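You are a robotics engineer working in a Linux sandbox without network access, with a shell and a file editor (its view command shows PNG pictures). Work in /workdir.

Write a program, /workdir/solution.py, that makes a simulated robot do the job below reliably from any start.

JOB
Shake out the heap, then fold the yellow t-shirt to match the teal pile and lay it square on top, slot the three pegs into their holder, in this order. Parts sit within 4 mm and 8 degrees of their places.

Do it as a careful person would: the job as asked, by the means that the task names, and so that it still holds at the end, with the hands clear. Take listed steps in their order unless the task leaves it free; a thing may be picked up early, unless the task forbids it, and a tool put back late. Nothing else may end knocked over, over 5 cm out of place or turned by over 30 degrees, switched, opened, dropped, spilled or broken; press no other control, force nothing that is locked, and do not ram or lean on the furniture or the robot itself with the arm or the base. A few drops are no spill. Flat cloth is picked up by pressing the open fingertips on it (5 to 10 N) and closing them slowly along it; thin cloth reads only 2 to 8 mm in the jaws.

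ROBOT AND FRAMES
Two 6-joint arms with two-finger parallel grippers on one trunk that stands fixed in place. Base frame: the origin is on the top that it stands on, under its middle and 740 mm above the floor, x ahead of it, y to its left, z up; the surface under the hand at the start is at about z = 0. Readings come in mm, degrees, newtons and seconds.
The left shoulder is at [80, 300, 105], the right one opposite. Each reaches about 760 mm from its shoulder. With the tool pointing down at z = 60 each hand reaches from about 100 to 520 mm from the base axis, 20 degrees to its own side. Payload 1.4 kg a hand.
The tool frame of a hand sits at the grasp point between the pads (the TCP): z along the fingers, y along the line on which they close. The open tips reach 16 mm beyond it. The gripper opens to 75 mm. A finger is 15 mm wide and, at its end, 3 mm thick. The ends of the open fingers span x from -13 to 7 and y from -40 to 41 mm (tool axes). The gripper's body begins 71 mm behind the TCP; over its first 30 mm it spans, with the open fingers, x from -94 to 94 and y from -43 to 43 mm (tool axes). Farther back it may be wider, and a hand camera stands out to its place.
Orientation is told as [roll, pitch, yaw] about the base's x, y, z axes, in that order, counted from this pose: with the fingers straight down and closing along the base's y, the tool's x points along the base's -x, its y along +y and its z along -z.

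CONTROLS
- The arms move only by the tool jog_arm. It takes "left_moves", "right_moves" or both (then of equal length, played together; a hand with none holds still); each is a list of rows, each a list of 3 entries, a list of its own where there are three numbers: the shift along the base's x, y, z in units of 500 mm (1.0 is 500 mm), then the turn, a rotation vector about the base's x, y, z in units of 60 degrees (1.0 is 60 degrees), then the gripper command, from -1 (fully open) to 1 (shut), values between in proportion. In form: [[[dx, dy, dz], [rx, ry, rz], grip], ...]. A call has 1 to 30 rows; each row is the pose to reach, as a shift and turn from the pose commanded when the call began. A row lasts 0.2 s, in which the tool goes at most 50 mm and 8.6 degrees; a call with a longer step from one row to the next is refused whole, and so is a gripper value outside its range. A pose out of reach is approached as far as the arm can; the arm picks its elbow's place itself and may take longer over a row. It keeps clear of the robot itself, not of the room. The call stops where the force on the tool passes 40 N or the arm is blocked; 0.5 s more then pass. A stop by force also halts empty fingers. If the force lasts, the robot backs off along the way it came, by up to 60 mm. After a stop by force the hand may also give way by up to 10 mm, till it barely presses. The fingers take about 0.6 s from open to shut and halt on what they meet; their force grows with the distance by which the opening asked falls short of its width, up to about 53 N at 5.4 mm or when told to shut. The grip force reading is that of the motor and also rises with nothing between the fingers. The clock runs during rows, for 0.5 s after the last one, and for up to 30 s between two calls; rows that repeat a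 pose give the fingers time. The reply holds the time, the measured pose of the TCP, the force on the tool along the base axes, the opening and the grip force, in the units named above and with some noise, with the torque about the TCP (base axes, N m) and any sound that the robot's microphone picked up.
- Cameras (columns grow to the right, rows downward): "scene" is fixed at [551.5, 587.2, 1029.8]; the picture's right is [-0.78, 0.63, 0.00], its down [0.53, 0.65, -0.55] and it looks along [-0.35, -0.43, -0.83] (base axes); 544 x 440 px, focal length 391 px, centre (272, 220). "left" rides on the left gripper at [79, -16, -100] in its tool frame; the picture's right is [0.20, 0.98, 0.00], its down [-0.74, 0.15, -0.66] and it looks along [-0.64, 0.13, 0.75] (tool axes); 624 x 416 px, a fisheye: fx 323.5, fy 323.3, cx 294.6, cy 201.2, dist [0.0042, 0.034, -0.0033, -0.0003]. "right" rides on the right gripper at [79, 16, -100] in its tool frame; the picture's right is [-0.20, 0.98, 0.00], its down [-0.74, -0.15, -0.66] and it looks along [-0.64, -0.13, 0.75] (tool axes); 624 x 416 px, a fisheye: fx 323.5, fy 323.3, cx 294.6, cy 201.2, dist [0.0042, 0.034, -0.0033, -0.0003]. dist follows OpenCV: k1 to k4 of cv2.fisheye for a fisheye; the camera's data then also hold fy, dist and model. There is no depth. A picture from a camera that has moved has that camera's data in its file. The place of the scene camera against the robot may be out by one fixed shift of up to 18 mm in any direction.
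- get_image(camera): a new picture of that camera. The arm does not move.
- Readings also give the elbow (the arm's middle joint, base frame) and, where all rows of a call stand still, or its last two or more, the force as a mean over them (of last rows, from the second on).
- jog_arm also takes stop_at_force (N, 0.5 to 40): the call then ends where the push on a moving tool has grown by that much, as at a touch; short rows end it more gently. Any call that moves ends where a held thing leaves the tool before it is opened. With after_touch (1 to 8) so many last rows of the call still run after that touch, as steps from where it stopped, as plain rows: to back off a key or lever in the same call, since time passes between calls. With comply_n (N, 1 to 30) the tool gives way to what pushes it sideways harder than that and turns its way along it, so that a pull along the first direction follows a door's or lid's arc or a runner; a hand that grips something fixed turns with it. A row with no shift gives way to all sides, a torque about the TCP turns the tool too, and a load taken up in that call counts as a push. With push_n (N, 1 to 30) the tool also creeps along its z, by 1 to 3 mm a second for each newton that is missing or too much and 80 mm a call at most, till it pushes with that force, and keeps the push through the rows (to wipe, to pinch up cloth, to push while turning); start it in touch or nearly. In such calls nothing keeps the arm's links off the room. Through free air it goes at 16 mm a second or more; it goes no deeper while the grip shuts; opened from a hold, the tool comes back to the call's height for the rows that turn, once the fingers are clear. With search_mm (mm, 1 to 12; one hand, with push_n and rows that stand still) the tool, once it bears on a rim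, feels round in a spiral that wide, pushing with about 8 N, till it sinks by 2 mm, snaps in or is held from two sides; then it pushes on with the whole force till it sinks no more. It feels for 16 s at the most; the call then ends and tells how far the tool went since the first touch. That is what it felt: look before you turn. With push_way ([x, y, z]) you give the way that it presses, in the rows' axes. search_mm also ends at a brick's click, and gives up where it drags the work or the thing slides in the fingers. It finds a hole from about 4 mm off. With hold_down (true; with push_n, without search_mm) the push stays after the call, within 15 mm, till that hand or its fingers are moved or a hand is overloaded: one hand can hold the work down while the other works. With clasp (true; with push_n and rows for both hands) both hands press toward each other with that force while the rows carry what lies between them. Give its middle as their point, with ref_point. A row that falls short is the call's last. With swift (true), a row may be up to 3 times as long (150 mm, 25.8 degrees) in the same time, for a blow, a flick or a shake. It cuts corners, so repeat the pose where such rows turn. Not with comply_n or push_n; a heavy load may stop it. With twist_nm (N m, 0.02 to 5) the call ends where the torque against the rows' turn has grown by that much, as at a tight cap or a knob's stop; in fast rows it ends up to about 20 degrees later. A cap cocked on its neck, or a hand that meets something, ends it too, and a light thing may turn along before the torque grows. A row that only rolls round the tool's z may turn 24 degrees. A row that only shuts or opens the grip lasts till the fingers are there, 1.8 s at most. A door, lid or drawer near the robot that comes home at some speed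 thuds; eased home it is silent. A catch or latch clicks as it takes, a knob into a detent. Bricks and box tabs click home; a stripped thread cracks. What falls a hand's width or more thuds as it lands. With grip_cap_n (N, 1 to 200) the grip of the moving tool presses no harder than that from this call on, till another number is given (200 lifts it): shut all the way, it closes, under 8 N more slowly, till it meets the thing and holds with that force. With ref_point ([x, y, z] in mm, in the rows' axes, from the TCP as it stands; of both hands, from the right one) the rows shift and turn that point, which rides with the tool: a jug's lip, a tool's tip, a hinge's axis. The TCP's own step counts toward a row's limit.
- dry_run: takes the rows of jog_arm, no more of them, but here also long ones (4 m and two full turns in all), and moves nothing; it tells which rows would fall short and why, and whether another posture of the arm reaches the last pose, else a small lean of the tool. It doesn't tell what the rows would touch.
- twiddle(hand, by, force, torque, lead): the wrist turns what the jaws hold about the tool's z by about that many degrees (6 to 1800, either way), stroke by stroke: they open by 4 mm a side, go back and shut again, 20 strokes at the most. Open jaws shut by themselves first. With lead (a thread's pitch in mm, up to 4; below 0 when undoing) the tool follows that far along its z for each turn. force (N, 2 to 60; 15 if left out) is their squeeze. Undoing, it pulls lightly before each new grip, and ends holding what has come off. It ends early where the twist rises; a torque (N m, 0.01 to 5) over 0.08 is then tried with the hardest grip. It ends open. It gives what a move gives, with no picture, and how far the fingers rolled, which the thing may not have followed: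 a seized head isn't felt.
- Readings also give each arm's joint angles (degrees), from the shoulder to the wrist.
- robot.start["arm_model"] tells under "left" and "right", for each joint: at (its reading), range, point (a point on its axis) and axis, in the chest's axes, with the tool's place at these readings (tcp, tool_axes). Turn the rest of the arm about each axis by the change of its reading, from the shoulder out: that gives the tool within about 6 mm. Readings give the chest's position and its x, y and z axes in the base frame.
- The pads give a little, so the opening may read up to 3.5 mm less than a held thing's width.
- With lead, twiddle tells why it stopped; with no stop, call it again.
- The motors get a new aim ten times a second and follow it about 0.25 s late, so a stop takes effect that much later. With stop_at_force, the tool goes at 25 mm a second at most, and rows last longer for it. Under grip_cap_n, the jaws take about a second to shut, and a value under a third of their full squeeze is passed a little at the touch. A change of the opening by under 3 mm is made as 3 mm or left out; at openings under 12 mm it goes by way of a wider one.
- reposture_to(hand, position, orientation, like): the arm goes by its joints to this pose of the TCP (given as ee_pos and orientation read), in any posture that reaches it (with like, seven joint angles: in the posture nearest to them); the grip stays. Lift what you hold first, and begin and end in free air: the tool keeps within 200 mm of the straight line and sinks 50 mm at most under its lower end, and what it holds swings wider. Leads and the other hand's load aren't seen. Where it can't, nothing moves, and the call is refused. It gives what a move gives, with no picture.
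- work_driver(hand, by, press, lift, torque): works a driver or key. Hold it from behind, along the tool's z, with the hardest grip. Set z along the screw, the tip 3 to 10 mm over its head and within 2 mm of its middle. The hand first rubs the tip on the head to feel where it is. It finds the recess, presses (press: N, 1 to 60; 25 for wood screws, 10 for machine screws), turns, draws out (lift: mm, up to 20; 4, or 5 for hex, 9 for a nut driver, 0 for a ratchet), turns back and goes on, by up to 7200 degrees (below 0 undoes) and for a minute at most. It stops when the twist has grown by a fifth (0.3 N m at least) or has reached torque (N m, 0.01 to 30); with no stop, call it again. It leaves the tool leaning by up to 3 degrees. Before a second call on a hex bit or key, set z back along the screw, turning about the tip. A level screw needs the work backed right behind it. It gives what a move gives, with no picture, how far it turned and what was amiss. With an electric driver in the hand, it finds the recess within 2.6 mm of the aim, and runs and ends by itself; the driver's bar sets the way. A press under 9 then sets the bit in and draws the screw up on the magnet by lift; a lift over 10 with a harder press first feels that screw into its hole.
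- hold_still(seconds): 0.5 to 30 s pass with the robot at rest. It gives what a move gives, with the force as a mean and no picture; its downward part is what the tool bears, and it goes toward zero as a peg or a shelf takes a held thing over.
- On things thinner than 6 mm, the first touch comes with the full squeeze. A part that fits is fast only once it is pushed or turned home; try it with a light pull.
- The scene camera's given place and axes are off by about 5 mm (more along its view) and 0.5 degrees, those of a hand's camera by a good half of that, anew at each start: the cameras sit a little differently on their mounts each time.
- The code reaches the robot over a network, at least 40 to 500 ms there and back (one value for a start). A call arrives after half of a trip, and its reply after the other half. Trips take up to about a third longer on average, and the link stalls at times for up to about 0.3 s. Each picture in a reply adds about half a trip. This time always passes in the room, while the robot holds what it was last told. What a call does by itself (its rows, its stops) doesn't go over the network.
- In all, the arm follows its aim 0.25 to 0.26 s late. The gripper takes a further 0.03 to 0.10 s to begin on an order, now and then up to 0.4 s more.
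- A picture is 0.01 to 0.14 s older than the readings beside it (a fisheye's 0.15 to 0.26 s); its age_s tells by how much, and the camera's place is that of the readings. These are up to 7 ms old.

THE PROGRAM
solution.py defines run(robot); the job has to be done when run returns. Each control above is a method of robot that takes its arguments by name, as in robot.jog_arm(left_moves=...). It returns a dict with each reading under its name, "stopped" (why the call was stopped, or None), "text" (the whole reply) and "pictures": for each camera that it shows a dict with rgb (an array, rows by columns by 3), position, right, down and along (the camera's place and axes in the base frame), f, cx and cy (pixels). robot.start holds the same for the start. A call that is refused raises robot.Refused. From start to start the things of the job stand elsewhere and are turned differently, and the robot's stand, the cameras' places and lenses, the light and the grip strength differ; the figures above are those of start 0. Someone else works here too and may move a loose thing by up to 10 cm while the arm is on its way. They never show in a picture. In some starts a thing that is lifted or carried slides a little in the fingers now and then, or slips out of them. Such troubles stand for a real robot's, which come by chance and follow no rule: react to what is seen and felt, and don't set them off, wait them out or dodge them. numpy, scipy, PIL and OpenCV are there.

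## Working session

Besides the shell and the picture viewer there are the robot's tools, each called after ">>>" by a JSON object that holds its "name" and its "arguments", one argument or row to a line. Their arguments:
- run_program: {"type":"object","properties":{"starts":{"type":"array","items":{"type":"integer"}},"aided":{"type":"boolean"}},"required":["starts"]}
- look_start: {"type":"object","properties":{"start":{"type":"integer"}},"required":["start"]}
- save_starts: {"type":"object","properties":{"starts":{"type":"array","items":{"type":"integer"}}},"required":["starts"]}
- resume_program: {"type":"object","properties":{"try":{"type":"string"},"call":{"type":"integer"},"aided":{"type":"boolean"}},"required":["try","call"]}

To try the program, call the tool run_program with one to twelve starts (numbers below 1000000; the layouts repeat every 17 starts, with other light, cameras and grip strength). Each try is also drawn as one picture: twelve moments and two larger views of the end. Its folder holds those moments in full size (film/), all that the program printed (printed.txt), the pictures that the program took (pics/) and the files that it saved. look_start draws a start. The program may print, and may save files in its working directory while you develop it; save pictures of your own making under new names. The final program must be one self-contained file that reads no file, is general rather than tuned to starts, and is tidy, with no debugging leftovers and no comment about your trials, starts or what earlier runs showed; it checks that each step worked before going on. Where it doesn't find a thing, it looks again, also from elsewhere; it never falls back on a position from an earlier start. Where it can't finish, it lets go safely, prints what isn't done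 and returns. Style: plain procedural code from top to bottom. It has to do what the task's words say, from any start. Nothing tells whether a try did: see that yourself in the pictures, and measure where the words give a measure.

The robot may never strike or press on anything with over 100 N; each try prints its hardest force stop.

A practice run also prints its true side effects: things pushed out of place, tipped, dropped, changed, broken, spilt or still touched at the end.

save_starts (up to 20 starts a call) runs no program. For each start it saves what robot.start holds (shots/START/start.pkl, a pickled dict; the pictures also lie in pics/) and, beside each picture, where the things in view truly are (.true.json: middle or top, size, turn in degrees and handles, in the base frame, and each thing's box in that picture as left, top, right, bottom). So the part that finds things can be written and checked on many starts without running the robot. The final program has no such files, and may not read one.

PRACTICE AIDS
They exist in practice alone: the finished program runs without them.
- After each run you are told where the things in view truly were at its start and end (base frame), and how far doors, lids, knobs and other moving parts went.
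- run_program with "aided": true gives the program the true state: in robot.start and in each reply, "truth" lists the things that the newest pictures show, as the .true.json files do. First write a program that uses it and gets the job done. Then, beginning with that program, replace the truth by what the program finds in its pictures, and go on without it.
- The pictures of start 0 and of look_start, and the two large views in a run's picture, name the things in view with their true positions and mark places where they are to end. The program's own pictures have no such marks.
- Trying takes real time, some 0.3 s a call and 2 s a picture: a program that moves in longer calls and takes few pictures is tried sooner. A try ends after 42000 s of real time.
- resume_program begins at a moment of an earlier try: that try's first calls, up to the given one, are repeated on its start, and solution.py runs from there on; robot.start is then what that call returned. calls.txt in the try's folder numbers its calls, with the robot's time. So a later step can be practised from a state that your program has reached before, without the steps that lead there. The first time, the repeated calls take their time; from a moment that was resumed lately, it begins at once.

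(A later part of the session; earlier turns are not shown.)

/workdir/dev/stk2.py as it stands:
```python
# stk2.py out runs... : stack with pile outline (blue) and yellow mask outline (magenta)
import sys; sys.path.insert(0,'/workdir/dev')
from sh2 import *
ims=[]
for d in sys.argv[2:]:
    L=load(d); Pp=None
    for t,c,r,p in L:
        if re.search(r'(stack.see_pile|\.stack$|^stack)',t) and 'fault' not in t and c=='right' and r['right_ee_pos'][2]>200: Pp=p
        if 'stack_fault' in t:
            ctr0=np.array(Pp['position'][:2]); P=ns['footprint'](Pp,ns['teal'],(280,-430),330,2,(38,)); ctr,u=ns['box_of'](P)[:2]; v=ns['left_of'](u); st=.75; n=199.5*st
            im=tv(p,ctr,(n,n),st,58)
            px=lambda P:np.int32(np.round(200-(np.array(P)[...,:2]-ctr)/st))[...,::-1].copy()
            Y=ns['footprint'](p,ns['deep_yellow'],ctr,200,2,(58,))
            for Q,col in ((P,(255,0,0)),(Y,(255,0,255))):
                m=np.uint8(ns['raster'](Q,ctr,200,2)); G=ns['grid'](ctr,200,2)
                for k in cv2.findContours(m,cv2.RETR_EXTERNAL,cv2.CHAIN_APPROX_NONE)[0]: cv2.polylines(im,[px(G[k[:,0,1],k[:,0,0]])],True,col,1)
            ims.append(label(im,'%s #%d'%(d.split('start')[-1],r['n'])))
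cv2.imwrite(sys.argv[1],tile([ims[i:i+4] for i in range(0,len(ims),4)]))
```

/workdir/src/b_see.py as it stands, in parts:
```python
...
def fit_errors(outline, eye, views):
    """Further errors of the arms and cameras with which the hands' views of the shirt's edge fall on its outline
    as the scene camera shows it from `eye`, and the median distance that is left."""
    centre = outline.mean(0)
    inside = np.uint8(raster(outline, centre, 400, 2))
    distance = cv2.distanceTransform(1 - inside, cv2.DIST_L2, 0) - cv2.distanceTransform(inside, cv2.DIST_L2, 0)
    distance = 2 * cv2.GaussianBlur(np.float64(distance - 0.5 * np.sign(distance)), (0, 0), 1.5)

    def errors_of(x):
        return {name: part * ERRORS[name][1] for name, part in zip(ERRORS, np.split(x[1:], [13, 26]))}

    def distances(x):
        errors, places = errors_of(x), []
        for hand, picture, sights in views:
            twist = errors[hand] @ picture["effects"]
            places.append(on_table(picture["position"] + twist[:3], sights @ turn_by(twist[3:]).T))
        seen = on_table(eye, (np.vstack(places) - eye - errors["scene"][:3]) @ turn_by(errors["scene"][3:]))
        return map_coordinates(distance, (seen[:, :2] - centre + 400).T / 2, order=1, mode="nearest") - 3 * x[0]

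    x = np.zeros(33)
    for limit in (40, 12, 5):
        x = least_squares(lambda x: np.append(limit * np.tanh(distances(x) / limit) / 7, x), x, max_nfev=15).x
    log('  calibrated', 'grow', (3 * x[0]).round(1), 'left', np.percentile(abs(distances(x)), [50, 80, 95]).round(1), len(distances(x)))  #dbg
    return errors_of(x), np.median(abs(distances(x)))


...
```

>>> {"name": "run_program", "arguments": {
  "starts": [70,75,77,82,80,60,2,84,85,86,88,91],
  "aided": true
}}

```text
start 70: the program ran to its end; ended at 283 s after 171 calls; force stops 0; side effects: none; picture: runs/039_start70/film.png
truly, at the start (base frame, mm): yellow t-shirt middle [357.0, 186.0, 33.0], its own corners (two of the hem, then the upper outer ends) [[292.0, 183.0, 2.0], [347.0, 181.0, 1.0], [385.0, 88.0, 1.0], [300.0, 264.0, 6.0]], the middle of its top edge [439.0, 180.0, 2.0], 20% lying open; peg holder middle [494.0, -391.0, 8.0], turned 91.0 degrees; red peg middle [490.0, -585.0, 17.0], turned 87.0 degrees; red peg middle [493.0, -538.0, 17.0], turned 87.0 degrees; red peg middle [495.0, -491.0, 17.0], turned 87.0 degrees; folded teal t-shirt middle [284.0, -519.0, 39.0], turned 90.0 degrees; folded teal t-shirt middle [285.0, -522.0, 18.0], turned 88.0 degrees; laundry board middle [287.0, -522.0, 4.0], turned 89.0 degrees; checked napkin middle [223.0, -722.0, 25.0], its own corners [[254.0, -725.0, 1.0], [195.0, -649.0, 5.0], [148.0, -725.0, 39.0], [313.0, -754.0, 2.0]], 20% lying open; clothes peg board middle [493.0, -538.0, 4.0], turned 87.0 degrees
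truly, at the end (base frame, mm): yellow t-shirt middle [309.0, -507.0, 64.0], its own corners (two of the hem, then the upper outer ends) [[211.0, -526.0, 51.0], [226.0, -476.0, 53.0], [269.0, -546.0, 72.0], [313.0, -491.0, 60.0]], the middle of its top edge [196.0, -494.0, 51.0], 26% lying open; peg holder middle [494.0, -391.0, 8.0], turned 91.0 degrees; red peg middle [490.0, -585.0, 17.0], turned 87.0 degrees; red peg middle [493.0, -538.0, 17.0], turned 87.0 degrees; red peg middle [495.0, -491.0, 17.0], turned 87.0 degrees; folded teal t-shirt middle [284.0, -519.0, 39.0], turned 90.0 degrees; folded teal t-shirt middle [285.0, -522.0, 18.0], turned 88.0 degrees; laundry board middle [287.0, -522.0, 4.0], turned 89.0 degrees; checked napkin middle [223.0, -722.0, 25.0], its own corners [[254.0, -725.0, 1.0], [195.0, -649.0, 5.0], [148.0, -725.0, 39.0], [313.0, -754.0, 2.0]], 20% lying open; clothes peg board middle [493.0, -538.0, 4.0], turned 87.0 degrees
Done: the shirt
Done: the pegs

start 75: the program ran to its end; ended at 314 s after 174 calls; force stops 0; side effects: none; picture: runs/039_start75/film.png
truly, at the start (base frame, mm): yellow t-shirt middle [357.0, 186.0, 33.0], its own corners (two of the hem, then the upper outer ends) [[292.0, 183.0, 2.0], [347.0, 181.0, 1.0], [385.0, 88.0, 1.0], [300.0, 264.0, 6.0]], the middle of its top edge [439.0, 180.0, 2.0], 20% lying open; peg holder middle [508.0, -397.0, 8.0], turned 94.0 degrees; red peg middle [499.0, -595.0, 17.0], turned 94.0 degrees; red peg middle [496.0, -548.0, 17.0], turned 94.0 degrees; red peg middle [493.0, -501.0, 17.0], turned 94.0 degrees; folded teal t-shirt middle [281.0, -501.0, 39.0], turned 88.0 degrees; folded teal t-shirt middle [282.0, -502.0, 18.0],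 turned 86.0 degrees; laundry board middle [283.0, -504.0, 4.0], turned 87.0 degrees; checked napkin middle [223.0, -722.0, 25.0], its own corners [[254.0, -725.0, 1.0], [195.0, -649.0, 5.0], [148.0, -725.0, 39.0], [313.0, -754.0, 2.0]], 20% lying open; clothes peg board middle [496.0, -548.0, 4.0], turned 94.0 degrees
truly, at the end (base frame, mm): yellow t-shirt middle [298.0, -501.0, 63.0], its own corners (two of the hem, then the upper outer ends) [[213.0, -527.0, 60.0], [199.0, -471.0, 61.0], [267.0, -545.0, 70.0], [263.0, -485.0, 65.0]], the middle of its top edge [187.0, -489.0, 51.0], 26% lying open; peg holder middle [508.0, -397.0, 8.0], turned 94.0 degrees; red peg middle [499.0, -595.0, 17.0], turned 94.0 degrees; red peg middle [496.0, -548.0, 17.0], turned 94.0 degrees; red peg middle [493.0, -501.0, 17.0], turned 94.0 degrees; folded teal t-shirt middle [281.0, -501.0, 39.0], turned 88.0 degrees; folded teal t-shirt middle [282.0, -502.0, 18.0], turned 86.0 degrees; laundry board middle [283.0, -504.0, 4.0], turned 87.0 degrees; checked napkin middle [223.0, -722.0, 25.0], its own corners [[254.0, -725.0, 1.0], [195.0, -649.0, 5.0], [148.0, -725.0, 39.0], [313.0, -754.0, 2.0]], 20% lying open; clothes peg board middle [496.0, -548.0, 4.0], turned 94.0 degrees
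Done: the shirt
Done: the pegs

start 77: the program ran to its end; ended at 305 s after 169 calls; force stops 0; side effects: none; picture: runs/039_start77/film.png
truly, at the start (base frame, mm): yellow t-shirt middle [357.0, 186.0, 33.0], its own corners (two of the hem, then the upper outer ends) [[292.0, 183.0, 2.0], [347.0, 181.0, 1.0], [385.0, 88.0, 1.0], [300.0, 264.0, 6.0]], the middle of its top edge [439.0, 180.0, 2.0], 20% lying open; peg holder middle [497.0, -395.0, 8.0], turned 90.0 degrees; red peg middle [497.0, -587.0, 17.0], turned 90.0 degrees; red peg middle [497.0, -540.0, 17.0], turned 90.0 degrees; red peg middle [497.0, -493.0, 17.0], turned 90.0 degrees; folded teal t-shirt middle [278.0, -443.0, 39.0], turned 88.0 degrees; folded teal t-shirt middle [279.0, -444.0, 18.0], turned 86.0 degrees; laundry board middle [280.0, -446.0, 4.0], turned 87.0 degrees; checked napkin middle [223.0, -722.0, 25.0], its own corners [[254.0, -725.0, 1.0], [195.0, -649.0, 5.0], [148.0, -725.0, 39.0], [313.0, -754.0, 2.0]], 20% lying open; clothes peg board middle [497.0, -540.0, 4.0], turned 90.0 degrees
truly, at the end (base frame, mm): yellow t-shirt middle [294.0, -448.0, 64.0], its own corners (two of the hem, then the upper outer ends) [[218.0, -492.0, 53.0], [218.0, -409.0, 62.0], [257.0, -448.0, 74.0], [248.0, -458.0, 55.0]], the middle of its top edge [167.0, -427.0, 52.0], 30% lying open; peg holder middle [497.0, -395.0, 8.0], turned 90.0 degrees; red peg middle [497.0, -587.0, 17.0], turned 90.0 degrees; red peg middle [497.0, -540.0, 17.0], turned 90.0 degrees; red peg middle [497.0, -493.0, 17.0], turned 90.0 degrees; folded teal t-shirt middle [278.0, -443.0, 39.0], turned 88.0 degrees; folded teal t-shirt middle [279.0, -444.0, 18.0],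 turned 86.0 degrees; laundry board middle [280.0, -446.0, 4.0], turned 87.0 degrees; checked napkin middle [223.0, -722.0, 25.0], its own corners [[254.0, -725.0, 1.0], [195.0, -649.0, 5.0], [148.0, -725.0, 39.0], [313.0, -754.0, 2.0]], 20% lying open; clothes peg board middle [497.0, -540.0, 4.0], turned 90.0 degrees
Done: the shirt
Done: the pegs

start 82: the program ran to its end; ended at 183 s after 110 calls; force stops 0; side effects: none; picture: runs/039_start82/film.png
truly, at the start (base frame, mm): yellow t-shirt middle [358.0, 336.0, 32.0], its own corners (two of the hem, then the upper outer ends) [[292.0, 333.0, 2.0], [347.0, 331.0, 1.0], [385.0, 238.0, 1.0], [300.0, 414.0, 6.0]], the middle of its top edge [439.0, 330.0, 2.0], 20% lying open; peg holder middle [512.0, -244.0, 8.0], turned 87.0 degrees; red peg middle [497.0, -437.0, 17.0], turned 90.0 degrees; red peg middle [497.0, -390.0, 17.0], turned 90.0 degrees; red peg middle [497.0, -343.0, 17.0], turned 90.0 degrees; folded teal t-shirt middle [279.0, -366.0, 39.0], turned 93.0 degrees; folded teal t-shirt middle [280.0, -371.0, 18.0], turned 90.0 degrees; clothes peg board middle [497.0, -390.0, 4.0], turned 90.0 degrees; laundry board middle [282.0, -369.0, 4.0], turned 92.0 degrees; checked napkin middle [223.0, -572.0, 25.0], its own corners [[254.0, -575.0, 1.0], [195.0, -499.0, 5.0], [148.0, -575.0, 39.0], [313.0, -604.0, 2.0]], 20% lying open
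truly, at the end (base frame, mm): yellow t-shirt middle [376.0, 40.0, 5.0], its own corners (two of the hem, then the upper outer ends) [[188.0, -144.0, 18.0], [138.0, 140.0, 19.0], [472.0, 247.0, 2.0], [544.0, -137.0, 11.0]], the middle of its top edge [566.0, 82.0, 2.0], 91% lying open; peg holder middle [512.0, -244.0, 8.0], turned 87.0 degrees; red peg middle [497.0, -437.0, 17.0], turned 90.0 degrees; red peg middle [497.0, -390.0, 17.0], turned 90.0 degrees; red peg middle [497.0, -343.0, 17.0], turned 90.0 degrees; checked napkin middle [223.0, -572.0, 25.0], its own corners [[254.0, -575.0, 1.0], [195.0, -499.0, 5.0], [148.0, -575.0, 39.0], [313.0, -604.0, 2.0]], 20% lying open; folded teal t-shirt middle [279.0, -366.0, 39.0], turned 93.0 degrees; folded teal t-shirt middle [280.0, -371.0, 18.0], turned 90.0 degrees; laundry board middle [282.0, -369.0, 4.0], turned 92.0 degrees; clothes peg board middle [497.0, -390.0, 4.0], turned 90.0 degrees
STOPPED Late()

start 80: the program ran to its end; ended at 300 s after 181 calls; force stops 0; side effects: none; picture: runs/039_start80/film.png
truly, at the start (base frame, mm): yellow t-shirt middle [347.0, 324.0, 33.0], its own corners (two of the hem, then the upper outer ends) [[412.0, 327.0, 2.0], [357.0, 329.0, 1.0], [319.0, 422.0, 1.0], [404.0, 246.0, 6.0]], the middle of its top edge [265.0, 330.0, 2.0], 20% lying open; peg holder middle [513.0, -240.0, 8.0], turned 84.0 degrees; red peg middle [509.0, -446.0, 17.0], turned 88.0 degrees; red peg middle [511.0, -399.0, 17.0], turned 88.0 degrees; red peg middle [512.0, -352.0, 17.0], turned 88.0 degrees; folded teal t-shirt middle [280.0, -321.0, 39.0], turned 92.0 degrees; folded teal t-shirt middle [282.0, -325.0, 18.0], turned 89.0 degrees; laundry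 board middle [283.0, -324.0, 4.0], turned 91.0 degrees; clothes peg board middle [511.0, -399.0, 4.0], turned 88.0 degrees; checked napkin middle [223.0, -572.0, 25.0], its own corners [[254.0, -575.0, 1.0], [195.0, -499.0, 5.0], [148.0, -575.0, 39.0], [313.0, -604.0, 2.0]], 20% lying open
truly, at the end (base frame, mm): yellow t-shirt middle [295.0, -320.0, 66.0], its own corners (two of the hem, then the upper outer ends) [[195.0, -342.0, 62.0], [203.0, -291.0, 62.0], [296.0, -338.0, 85.0], [300.0, -338.0, 70.0]], the middle of its top edge [183.0, -304.0, 51.0], 24% lying open; peg holder middle [513.0, -240.0, 8.0], turned 84.0 degrees; red peg middle [509.0, -446.0, 17.0], turned 88.0 degrees; red peg middle [511.0, -399.0, 17.0], turned 88.0 degrees; red peg middle [512.0, -352.0, 17.0], turned 88.0 degrees; checked napkin middle [223.0, -572.0, 25.0], its own corners [[254.0, -575.0, 1.0], [195.0, -499.0, 5.0], [148.0, -575.0, 39.0], [313.0, -604.0, 2.0]], 20% lying open; folded teal t-shirt middle [280.0, -321.0, 39.0], turned 92.0 degrees; folded teal t-shirt middle [282.0, -325.0, 18.0], turned 89.0 degrees; laundry board middle [283.0, -324.0, 4.0], turned 91.0 degrees; clothes peg board middle [511.0, -399.0, 4.0], turned 88.0 degrees
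Done: the shirt
Done: the pegs

start 60: the program ran to its end; ended at 325 s after 178 calls; force stops 0; side effects: none; picture: runs/039_start60/film.png
truly, at the start (base frame, mm): yellow t-shirt middle [357.0, 186.0, 33.0], its own corners (two of the hem, then the upper outer ends) [[292.0, 183.0, 2.0], [347.0, 181.0, 1.0], [385.0, 88.0, 1.0], [300.0, 264.0, 6.0]], the middle of its top edge [439.0, 180.0, 2.0], 20% lying open; peg holder middle [497.0, -395.0, 8.0], turned 90.0 degrees; red peg middle [497.0, -587.0, 17.0], turned 90.0 degrees; red peg middle [497.0, -540.0, 17.0], turned 90.0 degrees; red peg middle [497.0, -493.0, 17.0], turned 90.0 degrees; folded teal t-shirt middle [278.0, -443.0, 39.0], turned 88.0 degrees; folded teal t-shirt middle [279.0, -444.0, 18.0], turned 86.0 degrees; laundry board middle [280.0, -446.0, 4.0], turned 87.0 degrees; checked napkin middle [223.0, -722.0, 25.0], its own corners [[254.0, -725.0, 1.0], [195.0, -649.0, 5.0], [148.0, -725.0, 39.0], [313.0, -754.0, 2.0]], 20% lying open; clothes peg board middle [497.0, -540.0, 4.0], turned 90.0 degrees
truly, at the end (base frame, mm): yellow t-shirt middle [298.0, -453.0, 65.0], its own corners (two of the hem, then the upper outer ends) [[206.0, -479.0, 66.0], [224.0, -425.0, 60.0], [222.0, -447.0, 58.0], [296.0, -429.0, 60.0]], the middle of its top edge [178.0, -477.0, 51.0], 27% lying open; peg holder middle [497.0, -395.0, 8.0], turned 90.0 degrees; red peg middle [497.0, -587.0, 17.0], turned 90.0 degrees; red peg middle [497.0, -540.0, 17.0], turned 90.0 degrees; red peg middle [497.0, -493.0, 17.0], turned 90.0 degrees
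Done: the shirt
Done: the pegs

start 2: the program ran to its end; ended at 160 s after 74 calls; force stops 0; side effects: none; picture: runs/039_start2/film.png
truly, at the start (base frame, mm): yellow t-shirt middle [357.0, 186.0, 33.0], its own corners (two of the hem, then the upper outer ends) [[292.0, 183.0, 2.0], [347.0, 181.0, 1.0], [385.0, 88.0, 1.0], [300.0, 264.0, 6.0]], the middle of its top edge [439.0, 180.0, 2.0], 20% lying open; peg holder middle [494.0, -391.0, 8.0], turned 91.0 degrees; red peg middle [490.0, -585.0, 17.0], turned 87.0 degrees; red peg middle [493.0, -538.0, 17.0], turned 87.0 degrees; red peg middle [495.0, -491.0, 17.0], turned 87.0 degrees; folded teal t-shirt middle [284.0, -519.0, 39.0], turned 90.0 degrees; folded teal t-shirt middle [285.0, -522.0, 18.0], turned 88.0 degrees; laundry board middle [287.0, -522.0, 4.0], turned 89.0 degrees; checked napkin middle [223.0, -722.0, 25.0], its own corners [[254.0, -725.0, 1.0], [195.0, -649.0, 5.0], [148.0, -725.0, 39.0], [313.0, -754.0, 2.0]], 20% lying open; clothes peg board middle [493.0, -538.0, 4.0], turned 87.0 degrees
truly, at the end (base frame, mm): yellow t-shirt middle [394.0, 1.0, 6.0], its own corners (two of the hem, then the upper outer ends) [[224.0, -156.0, 4.0], [222.0, 158.0, 3.0], [528.0, 175.0, 18.0], [505.0, -227.0, 13.0]], the middle of its top edge [543.0, 23.0, 2.0], 80% lying open; peg holder middle [494.0, -391.0, 8.0], turned 91.0 degrees; red peg middle [490.0, -585.0, 17.0], turned 87.0 degrees; red peg middle [493.0, -538.0, 17.0], turned 87.0 degrees; red peg middle [495.0, -491.0, 17.0], turned 87.0 degrees
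STOPPED Late()

start 84: the program ran to its end; ended at 158 s after 83 calls; force stops 0; side effects: none; picture: runs/039_start84/film.png
truly, at the start (base frame, mm): yellow t-shirt middle [347.0, 174.0, 33.0], its own corners (two of the hem, then the upper outer ends) [[412.0, 177.0, 2.0], [357.0, 179.0, 1.0], [319.0, 272.0, 1.0], [404.0, 96.0, 6.0]], the middle of its top edge [265.0, 180.0, 2.0], 20% lying open; peg holder middle [497.0, -395.0, 8.0], turned 90.0 degrees; red peg middle [507.0, -586.0, 17.0], turned 89.0 degrees; red peg middle [508.0, -539.0, 17.0], turned 89.0 degrees; red peg middle [508.0, -492.0, 17.0], turned 89.0 degrees; folded teal t-shirt middle [274.0, -451.0, 39.0], turned 97.0 degrees; folded teal t-shirt middle [274.0, -458.0, 18.0], turned 95.0 degrees; laundry board middle [278.0, -453.0, 4.0], turned 96.0 degrees; checked napkin middle [223.0, -722.0, 25.0], its own corners [[254.0, -725.0, 1.0], [195.0, -649.0, 5.0], [148.0, -725.0, 39.0], [313.0, -754.0, 2.0]], 20% lying open; clothes peg board middle [508.0, -539.0, 4.0], turned 89.0 degrees
truly, at the end (base frame, mm): yellow t-shirt middle [268.0, 206.0, 18.0], its own corners (two of the hem, then the upper outer ends) [[161.0, 47.0, 9.0], [171.0, 229.0, 7.0], [287.0, 56.0, 1.0], [235.0, 295.0, 8.0]], the middle of its top edge [394.0, 220.0, 2.0], 38% lying open; peg holder middle [497.0, -395.0, 8.0], turned 90.0 degrees; red peg middle [507.0, -586.0, 17.0], turned 89.0 degrees; red peg middle [508.0, -539.0, 17.0], turned 89.0 degrees; red peg middle [508.0, -492.0, 17.0], turned 89.0 degrees
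Trying again, as the cloth slipped from the fingers
STOPPED Late()

start 85: the program ran to its end; ended at 164 s after 83 calls; force stops 0; side effects: none; picture: runs/039_start85/film.png
truly, at the start (base frame, mm): yellow t-shirt middle [357.0, 336.0, 33.0], its own corners (two of the hem, then the upper outer ends) [[292.0, 333.0, 2.0], [347.0, 331.0, 1.0], [385.0, 238.0, 1.0], [300.0, 414.0, 6.0]], the middle of its top edge [439.0, 330.0, 2.0], 20% lying open; peg holder middle [497.0, -245.0, 8.0], turned 90.0 degrees; red peg middle [495.0, -444.0, 17.0], turned 80.0 degrees; red peg middle [503.0, -398.0, 17.0], turned 80.0 degrees; red peg middle [511.0, -351.0, 17.0], turned 80.0 degrees; folded teal t-shirt middle [282.0, -361.0, 39.0], turned 92.0 degrees; folded teal t-shirt middle [283.0, -365.0, 18.0], turned 90.0 degrees; laundry board middle [285.0, -364.0, 4.0], turned 91.0 degrees; clothes peg board middle [503.0, -398.0, 4.0], turned 80.0 degrees; checked napkin middle [223.0, -572.0, 25.0], its own corners [[254.0, -575.0, 1.0], [195.0, -499.0, 5.0], [148.0, -575.0, 39.0], [313.0, -604.0, 2.0]], 20% lying open
truly, at the end (base frame, mm): yellow t-shirt middle [384.0, 84.0, 6.0], its own corners (two of the hem, then the upper outer ends) [[213.0, -65.0, 2.0], [200.0, 234.0, 11.0], [529.0, 221.0, 15.0], [486.0, -76.0, 11.0]], the middle of its top edge [532.0, 89.0, 2.0], 79% lying open; peg holder middle [497.0, -245.0, 8.0], turned 90.0 degrees; red peg middle [495.0, -444.0, 17.0], turned 80.0 degrees; red peg middle [503.0, -398.0, 17.0], turned 80.0 degrees; red peg middle [511.0, -351.0, 17.0], turned 80.0 degrees; checked napkin middle [223.0, -572.0, 25.0], its own corners [[254.0, -575.0, 1.0], [195.0, -499.0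, 5.0], [148.0, -575.0, 39.0], [313.0, -604.0, 2.0]], 20% lying open; folded teal t-shirt middle [282.0, -361.0, 39.0], turned 92.0 degrees; folded teal t-shirt middle [283.0, -365.0, 18.0], turned 90.0 degrees; laundry board middle [285.0, -364.0, 4.0], turned 91.0 degrees; clothes peg board middle [503.0, -398.0, 4.0], turned 80.0 degrees
STOPPED Late()

start 86: the program ran to its end; ended at 310 s after 159 calls; force stops 0; side effects: none; picture: runs/039_start86/film.png
truly, at the start (base frame, mm): yellow t-shirt middle [347.0, 174.0, 33.0], its own corners (two of the hem, then the upper outer ends) [[412.0, 177.0, 2.0], [357.0, 179.0, 1.0], [319.0, 272.0, 1.0], [404.0, 96.0, 6.0]], the middle of its top edge [265.0, 180.0, 2.0], 20% lying open; peg holder middle [500.0, -392.0, 8.0], turned 86.0 degrees; red peg middle [501.0, -587.0, 17.0], turned 93.0 degrees; red peg middle [498.0, -540.0, 17.0], turned 93.0 degrees; red peg middle [496.0, -493.0, 17.0], turned 93.0 degrees; folded teal t-shirt middle [275.0, -494.0, 39.0], turned 96.0 degrees; folded teal t-shirt middle [274.0, -501.0, 18.0], turned 93.0 degrees; laundry board middle [278.0, -497.0, 4.0], turned 95.0 degrees; checked napkin middle [223.0, -722.0, 25.0], its own corners [[254.0, -725.0, 1.0], [195.0, -649.0, 5.0], [148.0, -725.0, 39.0], [313.0, -754.0, 2.0]], 20% lying open; clothes peg board middle [498.0, -540.0, 4.0], turned 93.0 degrees
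truly, at the end (base frame, mm): yellow t-shirt middle [286.0, -490.0, 64.0], its own corners (two of the hem, then the upper outer ends) [[196.0, -538.0, 58.0], [190.0, -464.0, 65.0], [268.0, -508.0, 61.0], [328.0, -538.0, 59.0]], the middle of its top edge [175.0, -485.0, 56.0], 26% lying open; peg holder middle [500.0, -392.0, 8.0], turned 86.0 degrees; red peg middle [501.0, -587.0, 17.0], turned 93.0 degrees; red peg middle [498.0, -540.0, 17.0], turned 93.0 degrees; red peg middle [496.0, -493.0, 17.0], turned 93.0 degrees
Done: the shirt
Done: the pegs

start 88: the program ran to its end; ended at 293 s after 172 calls; force stops 0; side effects: none; picture: runs/039_start88/film.png
truly, at the start (base frame, mm): yellow t-shirt middle [357.0, 186.0, 33.0], its own corners (two of the hem, then the upper outer ends) [[292.0, 183.0, 2.0], [347.0, 181.0, 1.0], [385.0, 88.0, 1.0], [300.0, 264.0, 6.0]], the middle of its top edge [439.0, 180.0, 2.0], 20% lying open; peg holder middle [493.0, -392.0, 8.0], turned 84.0 degrees; red peg middle [497.0, -587.0, 17.0], turned 90.0 degrees; red peg middle [497.0, -540.0, 17.0], turned 90.0 degrees; red peg middle [497.0, -493.0, 17.0], turned 90.0 degrees; folded teal t-shirt middle [282.0, -498.0, 39.0], turned 91.0 degrees; folded teal t-shirt middle [284.0, -501.0, 18.0], turned 89.0 degrees; laundry board middle [285.0, -501.0, 4.0], turned 90.0 degrees; checked napkin middle [223.0, -722.0, 25.0], its own corners [[254.0, -725.0, 1.0], [195.0, -649.0, 5.0], [148.0, -725.0, 39.0], [313.0, -754.0, 2.0]], 20% lying open; clothes peg board middle [497.0, -540.0, 4.0], turned 90.0 degrees
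truly, at the end (base frame, mm): yellow t-shirt middle [297.0, -499.0, 65.0], its own corners (two of the hem, then the upper outer ends) [[203.0, -522.0, 57.0], [225.0, -459.0, 57.0], [240.0, -505.0, 73.0], [281.0, -491.0, 55.0]], the middle of its top edge [182.0, -499.0, 52.0], 27% lying open; peg holder middle [493.0, -392.0, 8.0], turned 84.0 degrees; red peg middle [497.0, -587.0, 17.0], turned 90.0 degrees; red peg middle [497.0, -540.0, 17.0], turned 90.0 degrees; red peg middle [497.0, -493.0, 17.0], turned 90.0 degrees; folded teal t-shirt middle [282.0, -498.0, 39.0], turned 91.0 degrees; folded teal t-shirt middle [284.0, -501.0, 18.0], turned 89.0 degrees; laundry board middle [285.0, -501.0, 4.0], turned 90.0 degrees; checked napkin middle [223.0, -722.0, 25.0], its own corners [[254.0, -725.0, 1.0], [195.0, -649.0, 5.0], [148.0, -725.0, 39.0], [313.0, -754.0, 2.0]], 20% lying open; clothes peg board middle [497.0, -540.0, 4.0], turned 90.0 degrees
Done: the shirt
Done: the pegs

start 91: the program ran to its end; ended at 132 s after 73 calls; force stops 0; side effects: none; picture: runs/039_start91/film.png
truly, at the start (base frame, mm): yellow t-shirt middle [357.0, 186.0, 33.0], its own corners (two of the hem, then the upper outer ends) [[292.0, 183.0, 2.0], [347.0, 181.0, 1.0], [385.0, 88.0, 1.0], [300.0, 264.0, 6.0]], the middle of its top edge [439.0, 180.0, 2.0], 20% lying open; peg holder middle [497.0, -395.0, 8.0], turned 90.0 degrees; red peg middle [497.0, -587.0, 17.0], turned 90.0 degrees; red peg middle [497.0, -540.0, 17.0], turned 90.0 degrees; red peg middle [497.0, -493.0, 17.0], turned 90.0 degrees; folded teal t-shirt middle [287.0, -481.0, 39.0], turned 87.0 degrees; folded teal t-shirt middle [288.0, -481.0, 18.0],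 turned 85.0 degrees; laundry board middle [289.0, -484.0, 4.0], turned 86.0 degrees; checked napkin middle [223.0, -722.0, 25.0], its own corners [[254.0, -725.0, 1.0], [195.0, -649.0, 5.0], [148.0, -725.0, 39.0], [313.0, -754.0, 2.0]], 20% lying open; clothes peg board middle [497.0, -540.0, 4.0], turned 90.0 degrees
truly, at the end (base frame, mm): yellow t-shirt middle [393.0, -20.0, 5.0], its own corners (two of the hem, then the upper outer ends) [[197.0, -189.0, 2.0], [176.0, 116.0, 2.0], [536.0, 140.0, 15.0], [512.0, -141.0, 19.0]], the middle of its top edge [535.0, -6.0, 2.0], 83% lying open; peg holder middle [497.0, -395.0, 8.0], turned 90.0 degrees; red peg middle [497.0, -587.0, 17.0], turned 90.0 degrees; red peg middle [497.0, -540.0, 17.0], turned 90.0 degrees; red peg middle [497.0, -493.0, 17.0], turned 90.0 degrees; folded teal t-shirt middle [287.0, -481.0, 39.0], turned 87.0 degrees; folded teal t-shirt middle [288.0, -481.0, 18.0], turned 85.0 degrees; laundry board middle [289.0, -484.0, 4.0], turned 86.0 degrees; checked napkin middle [223.0, -722.0, 25.0], its own corners [[254.0, -725.0, 1.0], [195.0, -649.0, 5.0], [148.0, -725.0, 39.0], [313.0, -754.0, 2.0]], 20% lying open; clothes peg board middle [497.0, -540.0, 4.0], turned 90.0 degrees
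STOPPED Late()
```

```bash
cd /workdir; cp -r src old/src_039; for d in runs/039_*; do echo "== $d: $(grep -E 'SHAKEN|WAY lay|SETBACK|REDO|FAILED|MISS' $d/log.txt | sed -E 's/ *SHAKEN //; s/ *WAY //; s/SETBACK.*/SB/; s/FAILED.*/FAILED/' | tr '\n' ',')"; grep -E "  heap|flat\?|edges|FOLD|STACK|FAULT|  stack " $d/log.txt | sed -E 's/np.float64//g; s/array//g; s/ +/ /g; s/stack .* span/span/' | cut -c1-150; grep -oE " t [0-9.]+ wall [0-9]+" $d/log.txt | tail -1; done; python dev/stk2.py /tmp/a.png runs/039_start{70,75,77,80,60,86,88}
```

```text
== runs/039_start2: ends 448,lay,lay,cuffs 440,
 heap [344. 183.] eye [387. 208. 387.] 126.0 0.84
 heap [346. 183.] eye [346. 184. 390.] 126.0 1.0
 flat? [167. 16.] 0.7 width 310.0 length 439.0 filled 1.0 sleeves [185. 176.]
 t 159.6 wall 1788
== runs/039_start60: ends 480,lay,lay,
 heap [330. 186.] eye [393. 226. 386.] 128.0 0.83
 heap [331. 192.] eye [330. 186. 390.] 128.0 1.0
 flat? [149. 8.] 7.4 width 327.0 length 445.0 filled 1.0 sleeves [184. 252.]
 edges left [87, 86, 88, 86, 83, 95, 113]
 edges right [80, 79, 79, 76, 75, 75, 66]
 edges left [82, 83, 87, 89, 90, 105, 118]
 FOLD [209. 1.] 0.0 226.0 202.0 larger [12. 27.] out [2. 8. 6. 2.] fill 0.89 collar 1.15 -24.0
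 span 105.0 hang 149 aside -2.0 off [ 3. -3.] pile 215
 STACK beyond [11. -3. 0. 18.] turn 3.0 teal []
 FOLD [ 281. -456.] -0.0 230.0 202.0 larger [15. 26.] out [ 2. 16. 8. 2.] fill 0.86 collar 1.64 -29.0
 FAULT 1.07
 t 325.1 wall 3072
== runs/039_start70: ends 490,lay,lay,
 heap [346. 186.] eye [350. 176. 390.] 126.0 1.0
 flat? [145. -3.] 0.0 width 318.0 length 447.0 filled 1.0 sleeves [209. 237.]
 edges left [87, 89, 90, 90, 88, 87, 83]
 edges right [84, 82, 79, 79, 75, 76, 78]
 edges left [76, 80, 85, 89, 89, 88, 82]
 FOLD [197. 2.] -0.0 230.0 182.0 larger [11. 4.] out [ 2. 2. 12. 2.] fill 0.89 collar 1.11 6.0
 span 107.0 hang 153 aside 2.0 off [4. 1.] pile 218
 STACK beyond [ 7. 16. -10. -12.] turn 0.0 teal []
 FOLD [ 283. -510.] -0.0 220.0 184.0 larger [2. 4.] out [ 2. 2. 10. 2.] fill 0.91 collar 1.76 19.0
 FAULT 0.89
 t 282.5 wall 2915
== runs/039_start75: ends 483,lay,lay,
 heap [354. 202.] eye [351. 194. 390.] 129.0 1.0
 flat? [142. 2.] 0.7 width 316.0 length 452.0 filled 1.0 sleeves [247. 237.]
 edges left [82, 84, 88, 87, 83, 83, 83]
 edges right [81, 81, 83, 82, 80, 82, 80]
 edges left [81, 83, 85, 86, 84, 86, 84]
 FOLD [195. -1.] -1.6 224.0 188.0 larger [3. 9.] out [ 5. 3. 13. 1.] fill 0.89 collar 1.96 4.0
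 span 105.0 hang 156 aside 0.0 off [ 4. -1.] pile 221
 STACK beyond [ 3. 6. -6. 5.] turn 5.0 teal []
 FOLD [ 276. -504.] 2.4 218.0 199.0 larger [-2. 18.] out [3. 5. 7. 4.] fill 0.89 collar 1.96 8.0
 FAULT 0.59
 t 313.6 wall 3070
== runs/039_start77: ends 490,lay,lay,
 heap [337. 191.] eye [364. 184. 395.] 126.0 1.0
 flat? [164. -8.] 1.4 width 306.0 length 438.0 filled 1.0 sleeves [189. 200.]
 edges left [89, 95, 92, 88, 85, 76, 74]
 edges right [81, 84, 88, 87, 80, 84, 79]
 edges left [83, 91, 91, 89, 88, 83, 81]
 FOLD [212. 2.] -0.0 230.0 204.0 larger [15. 28.] out [0. 6. 4. 2.] fill 0.9 collar 1.0 0.0
 span 125.0 hang 148 aside -2.0 off [ 2. -3.] pile 215
 STACK beyond [ 8. 6. 11. 16.] turn 2.0 teal []
 FOLD [ 272. -453.] -0.0 232.0 204.0 larger [17. 28.] out [4. 2. 6. 6.] fill 0.89 collar 1.45 16.0
 FAULT 0.96
 t 305.2 wall 2880
== runs/039_start80: ends 481,lay,MISS ['right'],
 heap [338. 325.] eye [352. 300. 389.] 128.0 1.0
 heap [338. 307.] eye [355. 293. 393.] 100.0 1.0
 flat? [169. 3.] 14.9 width 331.0 length 449.0 filled 1.0 sleeves [206. 221.]
 edges left [94, 92, 92, 91, 89, 88, 85]
 edges right [78, 79, 77, 74, 71, 73, 71]
 edges left [85, 86, 89, 89, 88, 85, 82]
 FOLD [215. 20.] 10.8 228.0 173.0 larger [10. -5.] out [ 1. 2. 10. 1.] fill 0.91 collar 0.84 6.0
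 span 103.0 hang 145 aside 5.0 off [-1. 4.] pile 215
 STACK beyond [ 4. -4. -1. 2.] turn -2.0 teal []
 FOLD [ 273. -332.] -0.0 232.0 184.0 larger [17. 8.] out [ 6. 0. 14. 6.] fill 0.84 collar 1.07 12.0
 FAULT 0.93
 t 300.1 wall 2995
== runs/039_start82: ends 490,lay,lay,
 heap [371. 368.] eye [339. 332. 390.] 126.0 1.0
 heap [368. 327.] eye [329. 304. 388.] 99.0 1.0
 flat? [137. -6.] 11.9 width 319.0 length 448.0 filled 1.0 sleeves [205. 227.]
 t 182.8 wall 1612
== runs/039_start84: ends 491,lay,lay,lay,MISS ['right'],MISS ['right'],SB,
 heap [336. 164.] eye [339. 219. 388.] 129.0 1.0
 t 157.8 wall 1992
== runs/039_start85: ends 489,lay,lay,cuffs 415,
 heap [342. 345.] eye [346. 341. 389.] 127.0 1.0
 heap [341. 311.] eye [334. 304. 388.] 98.0 1.0
 flat? [135. 3.] 10.3 width 292.0 length 439.0 filled 1.0 sleeves [187. 167.]
 t 163.4 wall 1858
== runs/039_start86: ends 492,lay,
 heap [353. 187.] eye [359. 199. 390.] 125.0 1.0
 flat? [160. 21.] 0.3 width 326.0 length 448.0 filled 1.0 sleeves [221. 207.]
 edges left [91, 92, 87, 84, 82, 79, 72]
 edges right [91, 83, 88, 83, 82, 90, 91]
 edges left [74, 77, 78, 79, 78, 76, 71]
 FOLD [227. -1.] -0.0 220.0 176.0 larger [ 4. -2.] out [ 0. 0. 10. 4.] fill 0.93 collar 1.57 14.0
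 span 95.0 hang 153 aside 2.0 off [4. 1.] pile 218
 STACK beyond [-1. 9. 2. -3.] turn -4.0 teal []
 FOLD [ 279. -486.] 3.4 224.0 202.0 larger [ 7. 24.] out [ 6. 3. 8. 15.] fill 0.83 collar 3.2 14.0
 FAULT 1.01
 t 310.1 wall 2908
== runs/039_start88: ends 481,lay,lay,
 heap [348. 176.] eye [334. 252. 388.] 129.0 0.84
 heap [340. 180.] eye [346. 175. 391.] 126.0 1.0
 flat? [153. 1.] 2.8 width 321.0 length 445.0 filled 1.0 sleeves [193. 232.]
 edges left [83, 86, 87, 87, 85, 83, 80]
 edges right [86, 82, 90, 88, 88, 99, 100]
 edges left [76, 79, 83, 84, 84, 82, 79]
 FOLD [219. -10.] 2.3 227.0 190.0 larger [6. 9.] out [3. 1. 9. 3.] fill 0.92 collar 1.1 -3.0
 span 114.0 hang 154 aside 1.0 off [3. 0.] pile 220
 STACK beyond [ 2. 9. -0. 11.] turn -4.0 teal []
 FOLD [ 272. -500.] -1.6 229.0 208.0 larger [ 8. 27.] out [ 3. 2. 10. 7.] fill 0.87 collar 1.38 0.0
 FAULT 0.88
 t 293.1 wall 2887
== runs/039_start91: ends 480,lay,lay,cuffs 420,
 heap [352. 208.] eye [367. 199. 389.] 128.0 1.0
 flat? [149. 8.] 4.6 width 307.0 length 432.0 filled 1.0 sleeves [172. 177.]
 t 131.6 wall 1708
```

View /tmp/a.png

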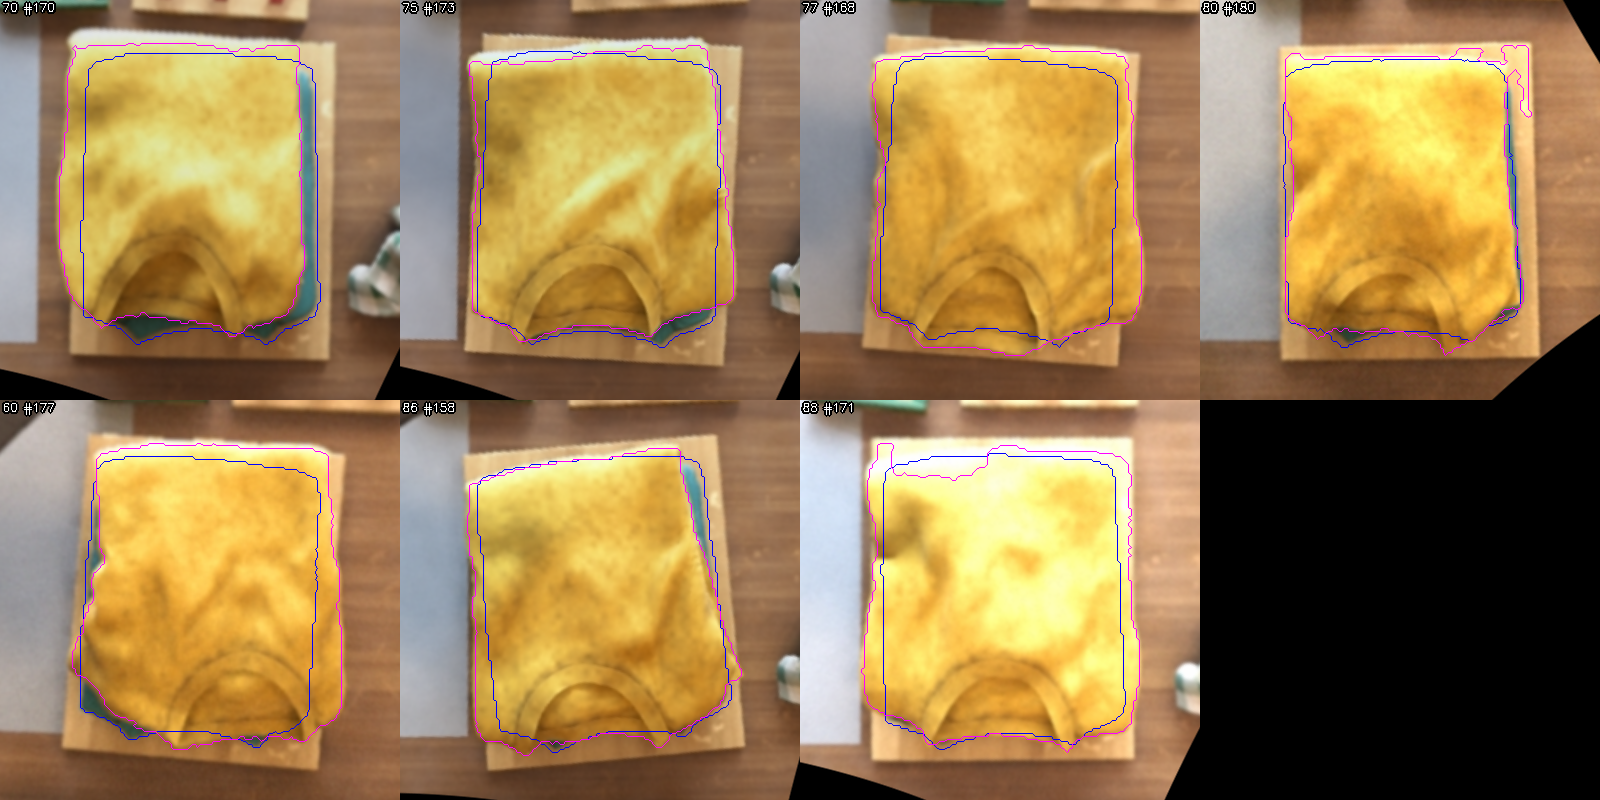

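```bash
cd /workdir; ALL=1 python dev/seq.py /tmp/a.png runs/039_start84 runs/039_start2 runs/039_start85 runs/039_start91; grep -vE "^    |fly|TRUTH" runs/039_start84/log.txt | cut -c1-170 | sed -n '/SHAKEN/,$p' | grep -vE "^#.*(park|fly|look_down)" | head -90
```

```text
  SHAKEN ends 491
#29 do_shirt.fold_and_stack.shake_out t 49.4 wall 658  
  hem [271.  72.] -8.0 -5.7 width 318.0 length 309.0
  fit 1.05
#31 do_shirt.fold_and_stack.shake_out t 52.3 wall 664  
#32 do_shirt.fold_and_stack.shake_out t 53.1 wall 666  
  neckline 0.95 full False
  WAY lay
  room 0.0 [87.]
#34 do_shirt.fold_and_stack.shake_out t 57.1 wall 676  
  refine left [283. 208.] guess [0. 0.] shift [ 18. -32.] agreed 0.96
  refine right [257. -74.] guess [0. 0.] shift [  8. -18.] agreed 0.96
  room 0.0 [84.]
#37 do_shirt.fold_and_stack.shake_out t 58.8 wall 684  
  refine left [283. 208.] guess [ 18. -32.] shift [ 18. -32.] agreed 0.95
  refine right [258. -74.] guess [  8. -18.] shift [  8. -22.] agreed 0.98
#40 do_shirt.fold_and_stack.shake_out t 60.4 wall 695  
#41 do_shirt.fold_and_stack.shake_out t 63.0 wall 743  
#42 do_shirt.fold_and_stack.shake_out t 71.1 wall 904  
#43 do_shirt.fold_and_stack.shake_out t 72.9 wall 939  
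#44 do_shirt.fold_and_stack.shake_out t 75.1 wall 974  
#45 do_shirt.fold_and_stack.shake_out t 79.1 wall 981  
  hem [301.  50.] 88.0 89.7 width 316.0 length 323.0
  fit 1.0
  WAY lay
  room 0.1 [57.]
#47 do_shirt.fold_and_stack.shake_out t 84.3 wall 992  
  refine left [437.  50.] guess [0. 0.] shift [ 12. -25.] agreed 0.94
  refine right [167.  50.] guess [0. 0.] shift [ 10. -15.] agreed 0.95
  room 0.2 [52.]
#50 do_shirt.fold_and_stack.shake_out t 86.0 wall 1005  
#51 do_shirt.fold_and_stack.shake_out t 88.6 wall 1052  
#52 do_shirt.fold_and_stack.shake_out t 95.9 wall 1203  
#53 do_shirt.fold_and_stack.shake_out t 96.7 wall 1216  
#54 do_shirt.fold_and_stack.shake_out t 101.6 wall 1296  
#55 do_shirt.fold_and_stack.shake_out t 103.8 wall 1331  
#56 do_shirt.fold_and_stack.shake_out t 107.6 wall 1338  
  hem [129.  18.] 0.0 2.5 width 336.0 length 449.0
  fit 1.05
#58 do_shirt.fold_and_stack.shake_out t 110.7 wall 1345  
#59 do_shirt.fold_and_stack.shake_out t 111.5 wall 1346  
  neckline 1.33 full True
  WAY lay
  room 1.6 [83.]
#61 do_shirt.fold_and_stack.shake_out t 115.9 wall 1354  
  refine left [120. 162.] guess [0. 0.] shift [ 15. -30.] agreed 0.98
  refine right [ 137. -138.] guess [0. 0.] shift [ 12. -18.] agreed 0.96
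  room 1.5 [88.]
#64 do_shirt.fold_and_stack.shake_out t 117.7 wall 1360  
  refine left [119. 162.] guess [ 15. -30.] shift [ 15. -32.] agreed 0.97
  refine right [ 137. -138.] guess [ 12. -18.] shift [ 12. -18.] agreed 0.97
#67 do_shirt.fold_and_stack.shake_out t 119.4 wall 1370  
#68 do_shirt.fold_and_stack.shake_out t 122.0 wall 1416  
MISS ['right']
#69 do_shirt.fold_and_stack.shake_out t 124.1 wall 1459  
  room 1.5 [87.]
#70 do_shirt.fold_and_stack.shake_out t 125.6 wall 1490  
  refine right [ 136. -139.] guess [ 12. -18.] shift [  2. -10.] agreed 0.97
  room 1.6 [78.]
#72 do_shirt.fold_and_stack.shake_out t 127.1 wall 1522  
#73 do_shirt.fold_and_stack.shake_out t 130.3 wall 1595  
MISS ['right']
#74 do_shirt.fold_and_stack.shake_out t 132.4 wall 1639  
  room 1.6 [78.]
#75 do_shirt.fold_and_stack.shake_out t 133.9 wall 1663  
  refine right [ 135. -139.] guess [  2. -10.] shift [-8. -5.] agreed 0.97
  room 1.7 [70.]
#77 do_shirt.fold_and_stack.shake_out t 135.3 wall 1689  
#78 do_shirt.fold_and_stack.shake_out t 139.1 wall 1759  
#79 do_shirt.fold_and_stack.shake_out t 147.8 wall 1897  
#80 do_shirt.fold_and_stack.shake_out t 151.7 wall 1955  
SETBACK Setback('the cloth slipped from the fingers')
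#81 do_shirt.fold_and_stack.shake_out t 153.7 wall 1985  
#82 do_shirt.fold_and_stack.shake_out t 157.8 wall 1992  
STOPPED Late()
```

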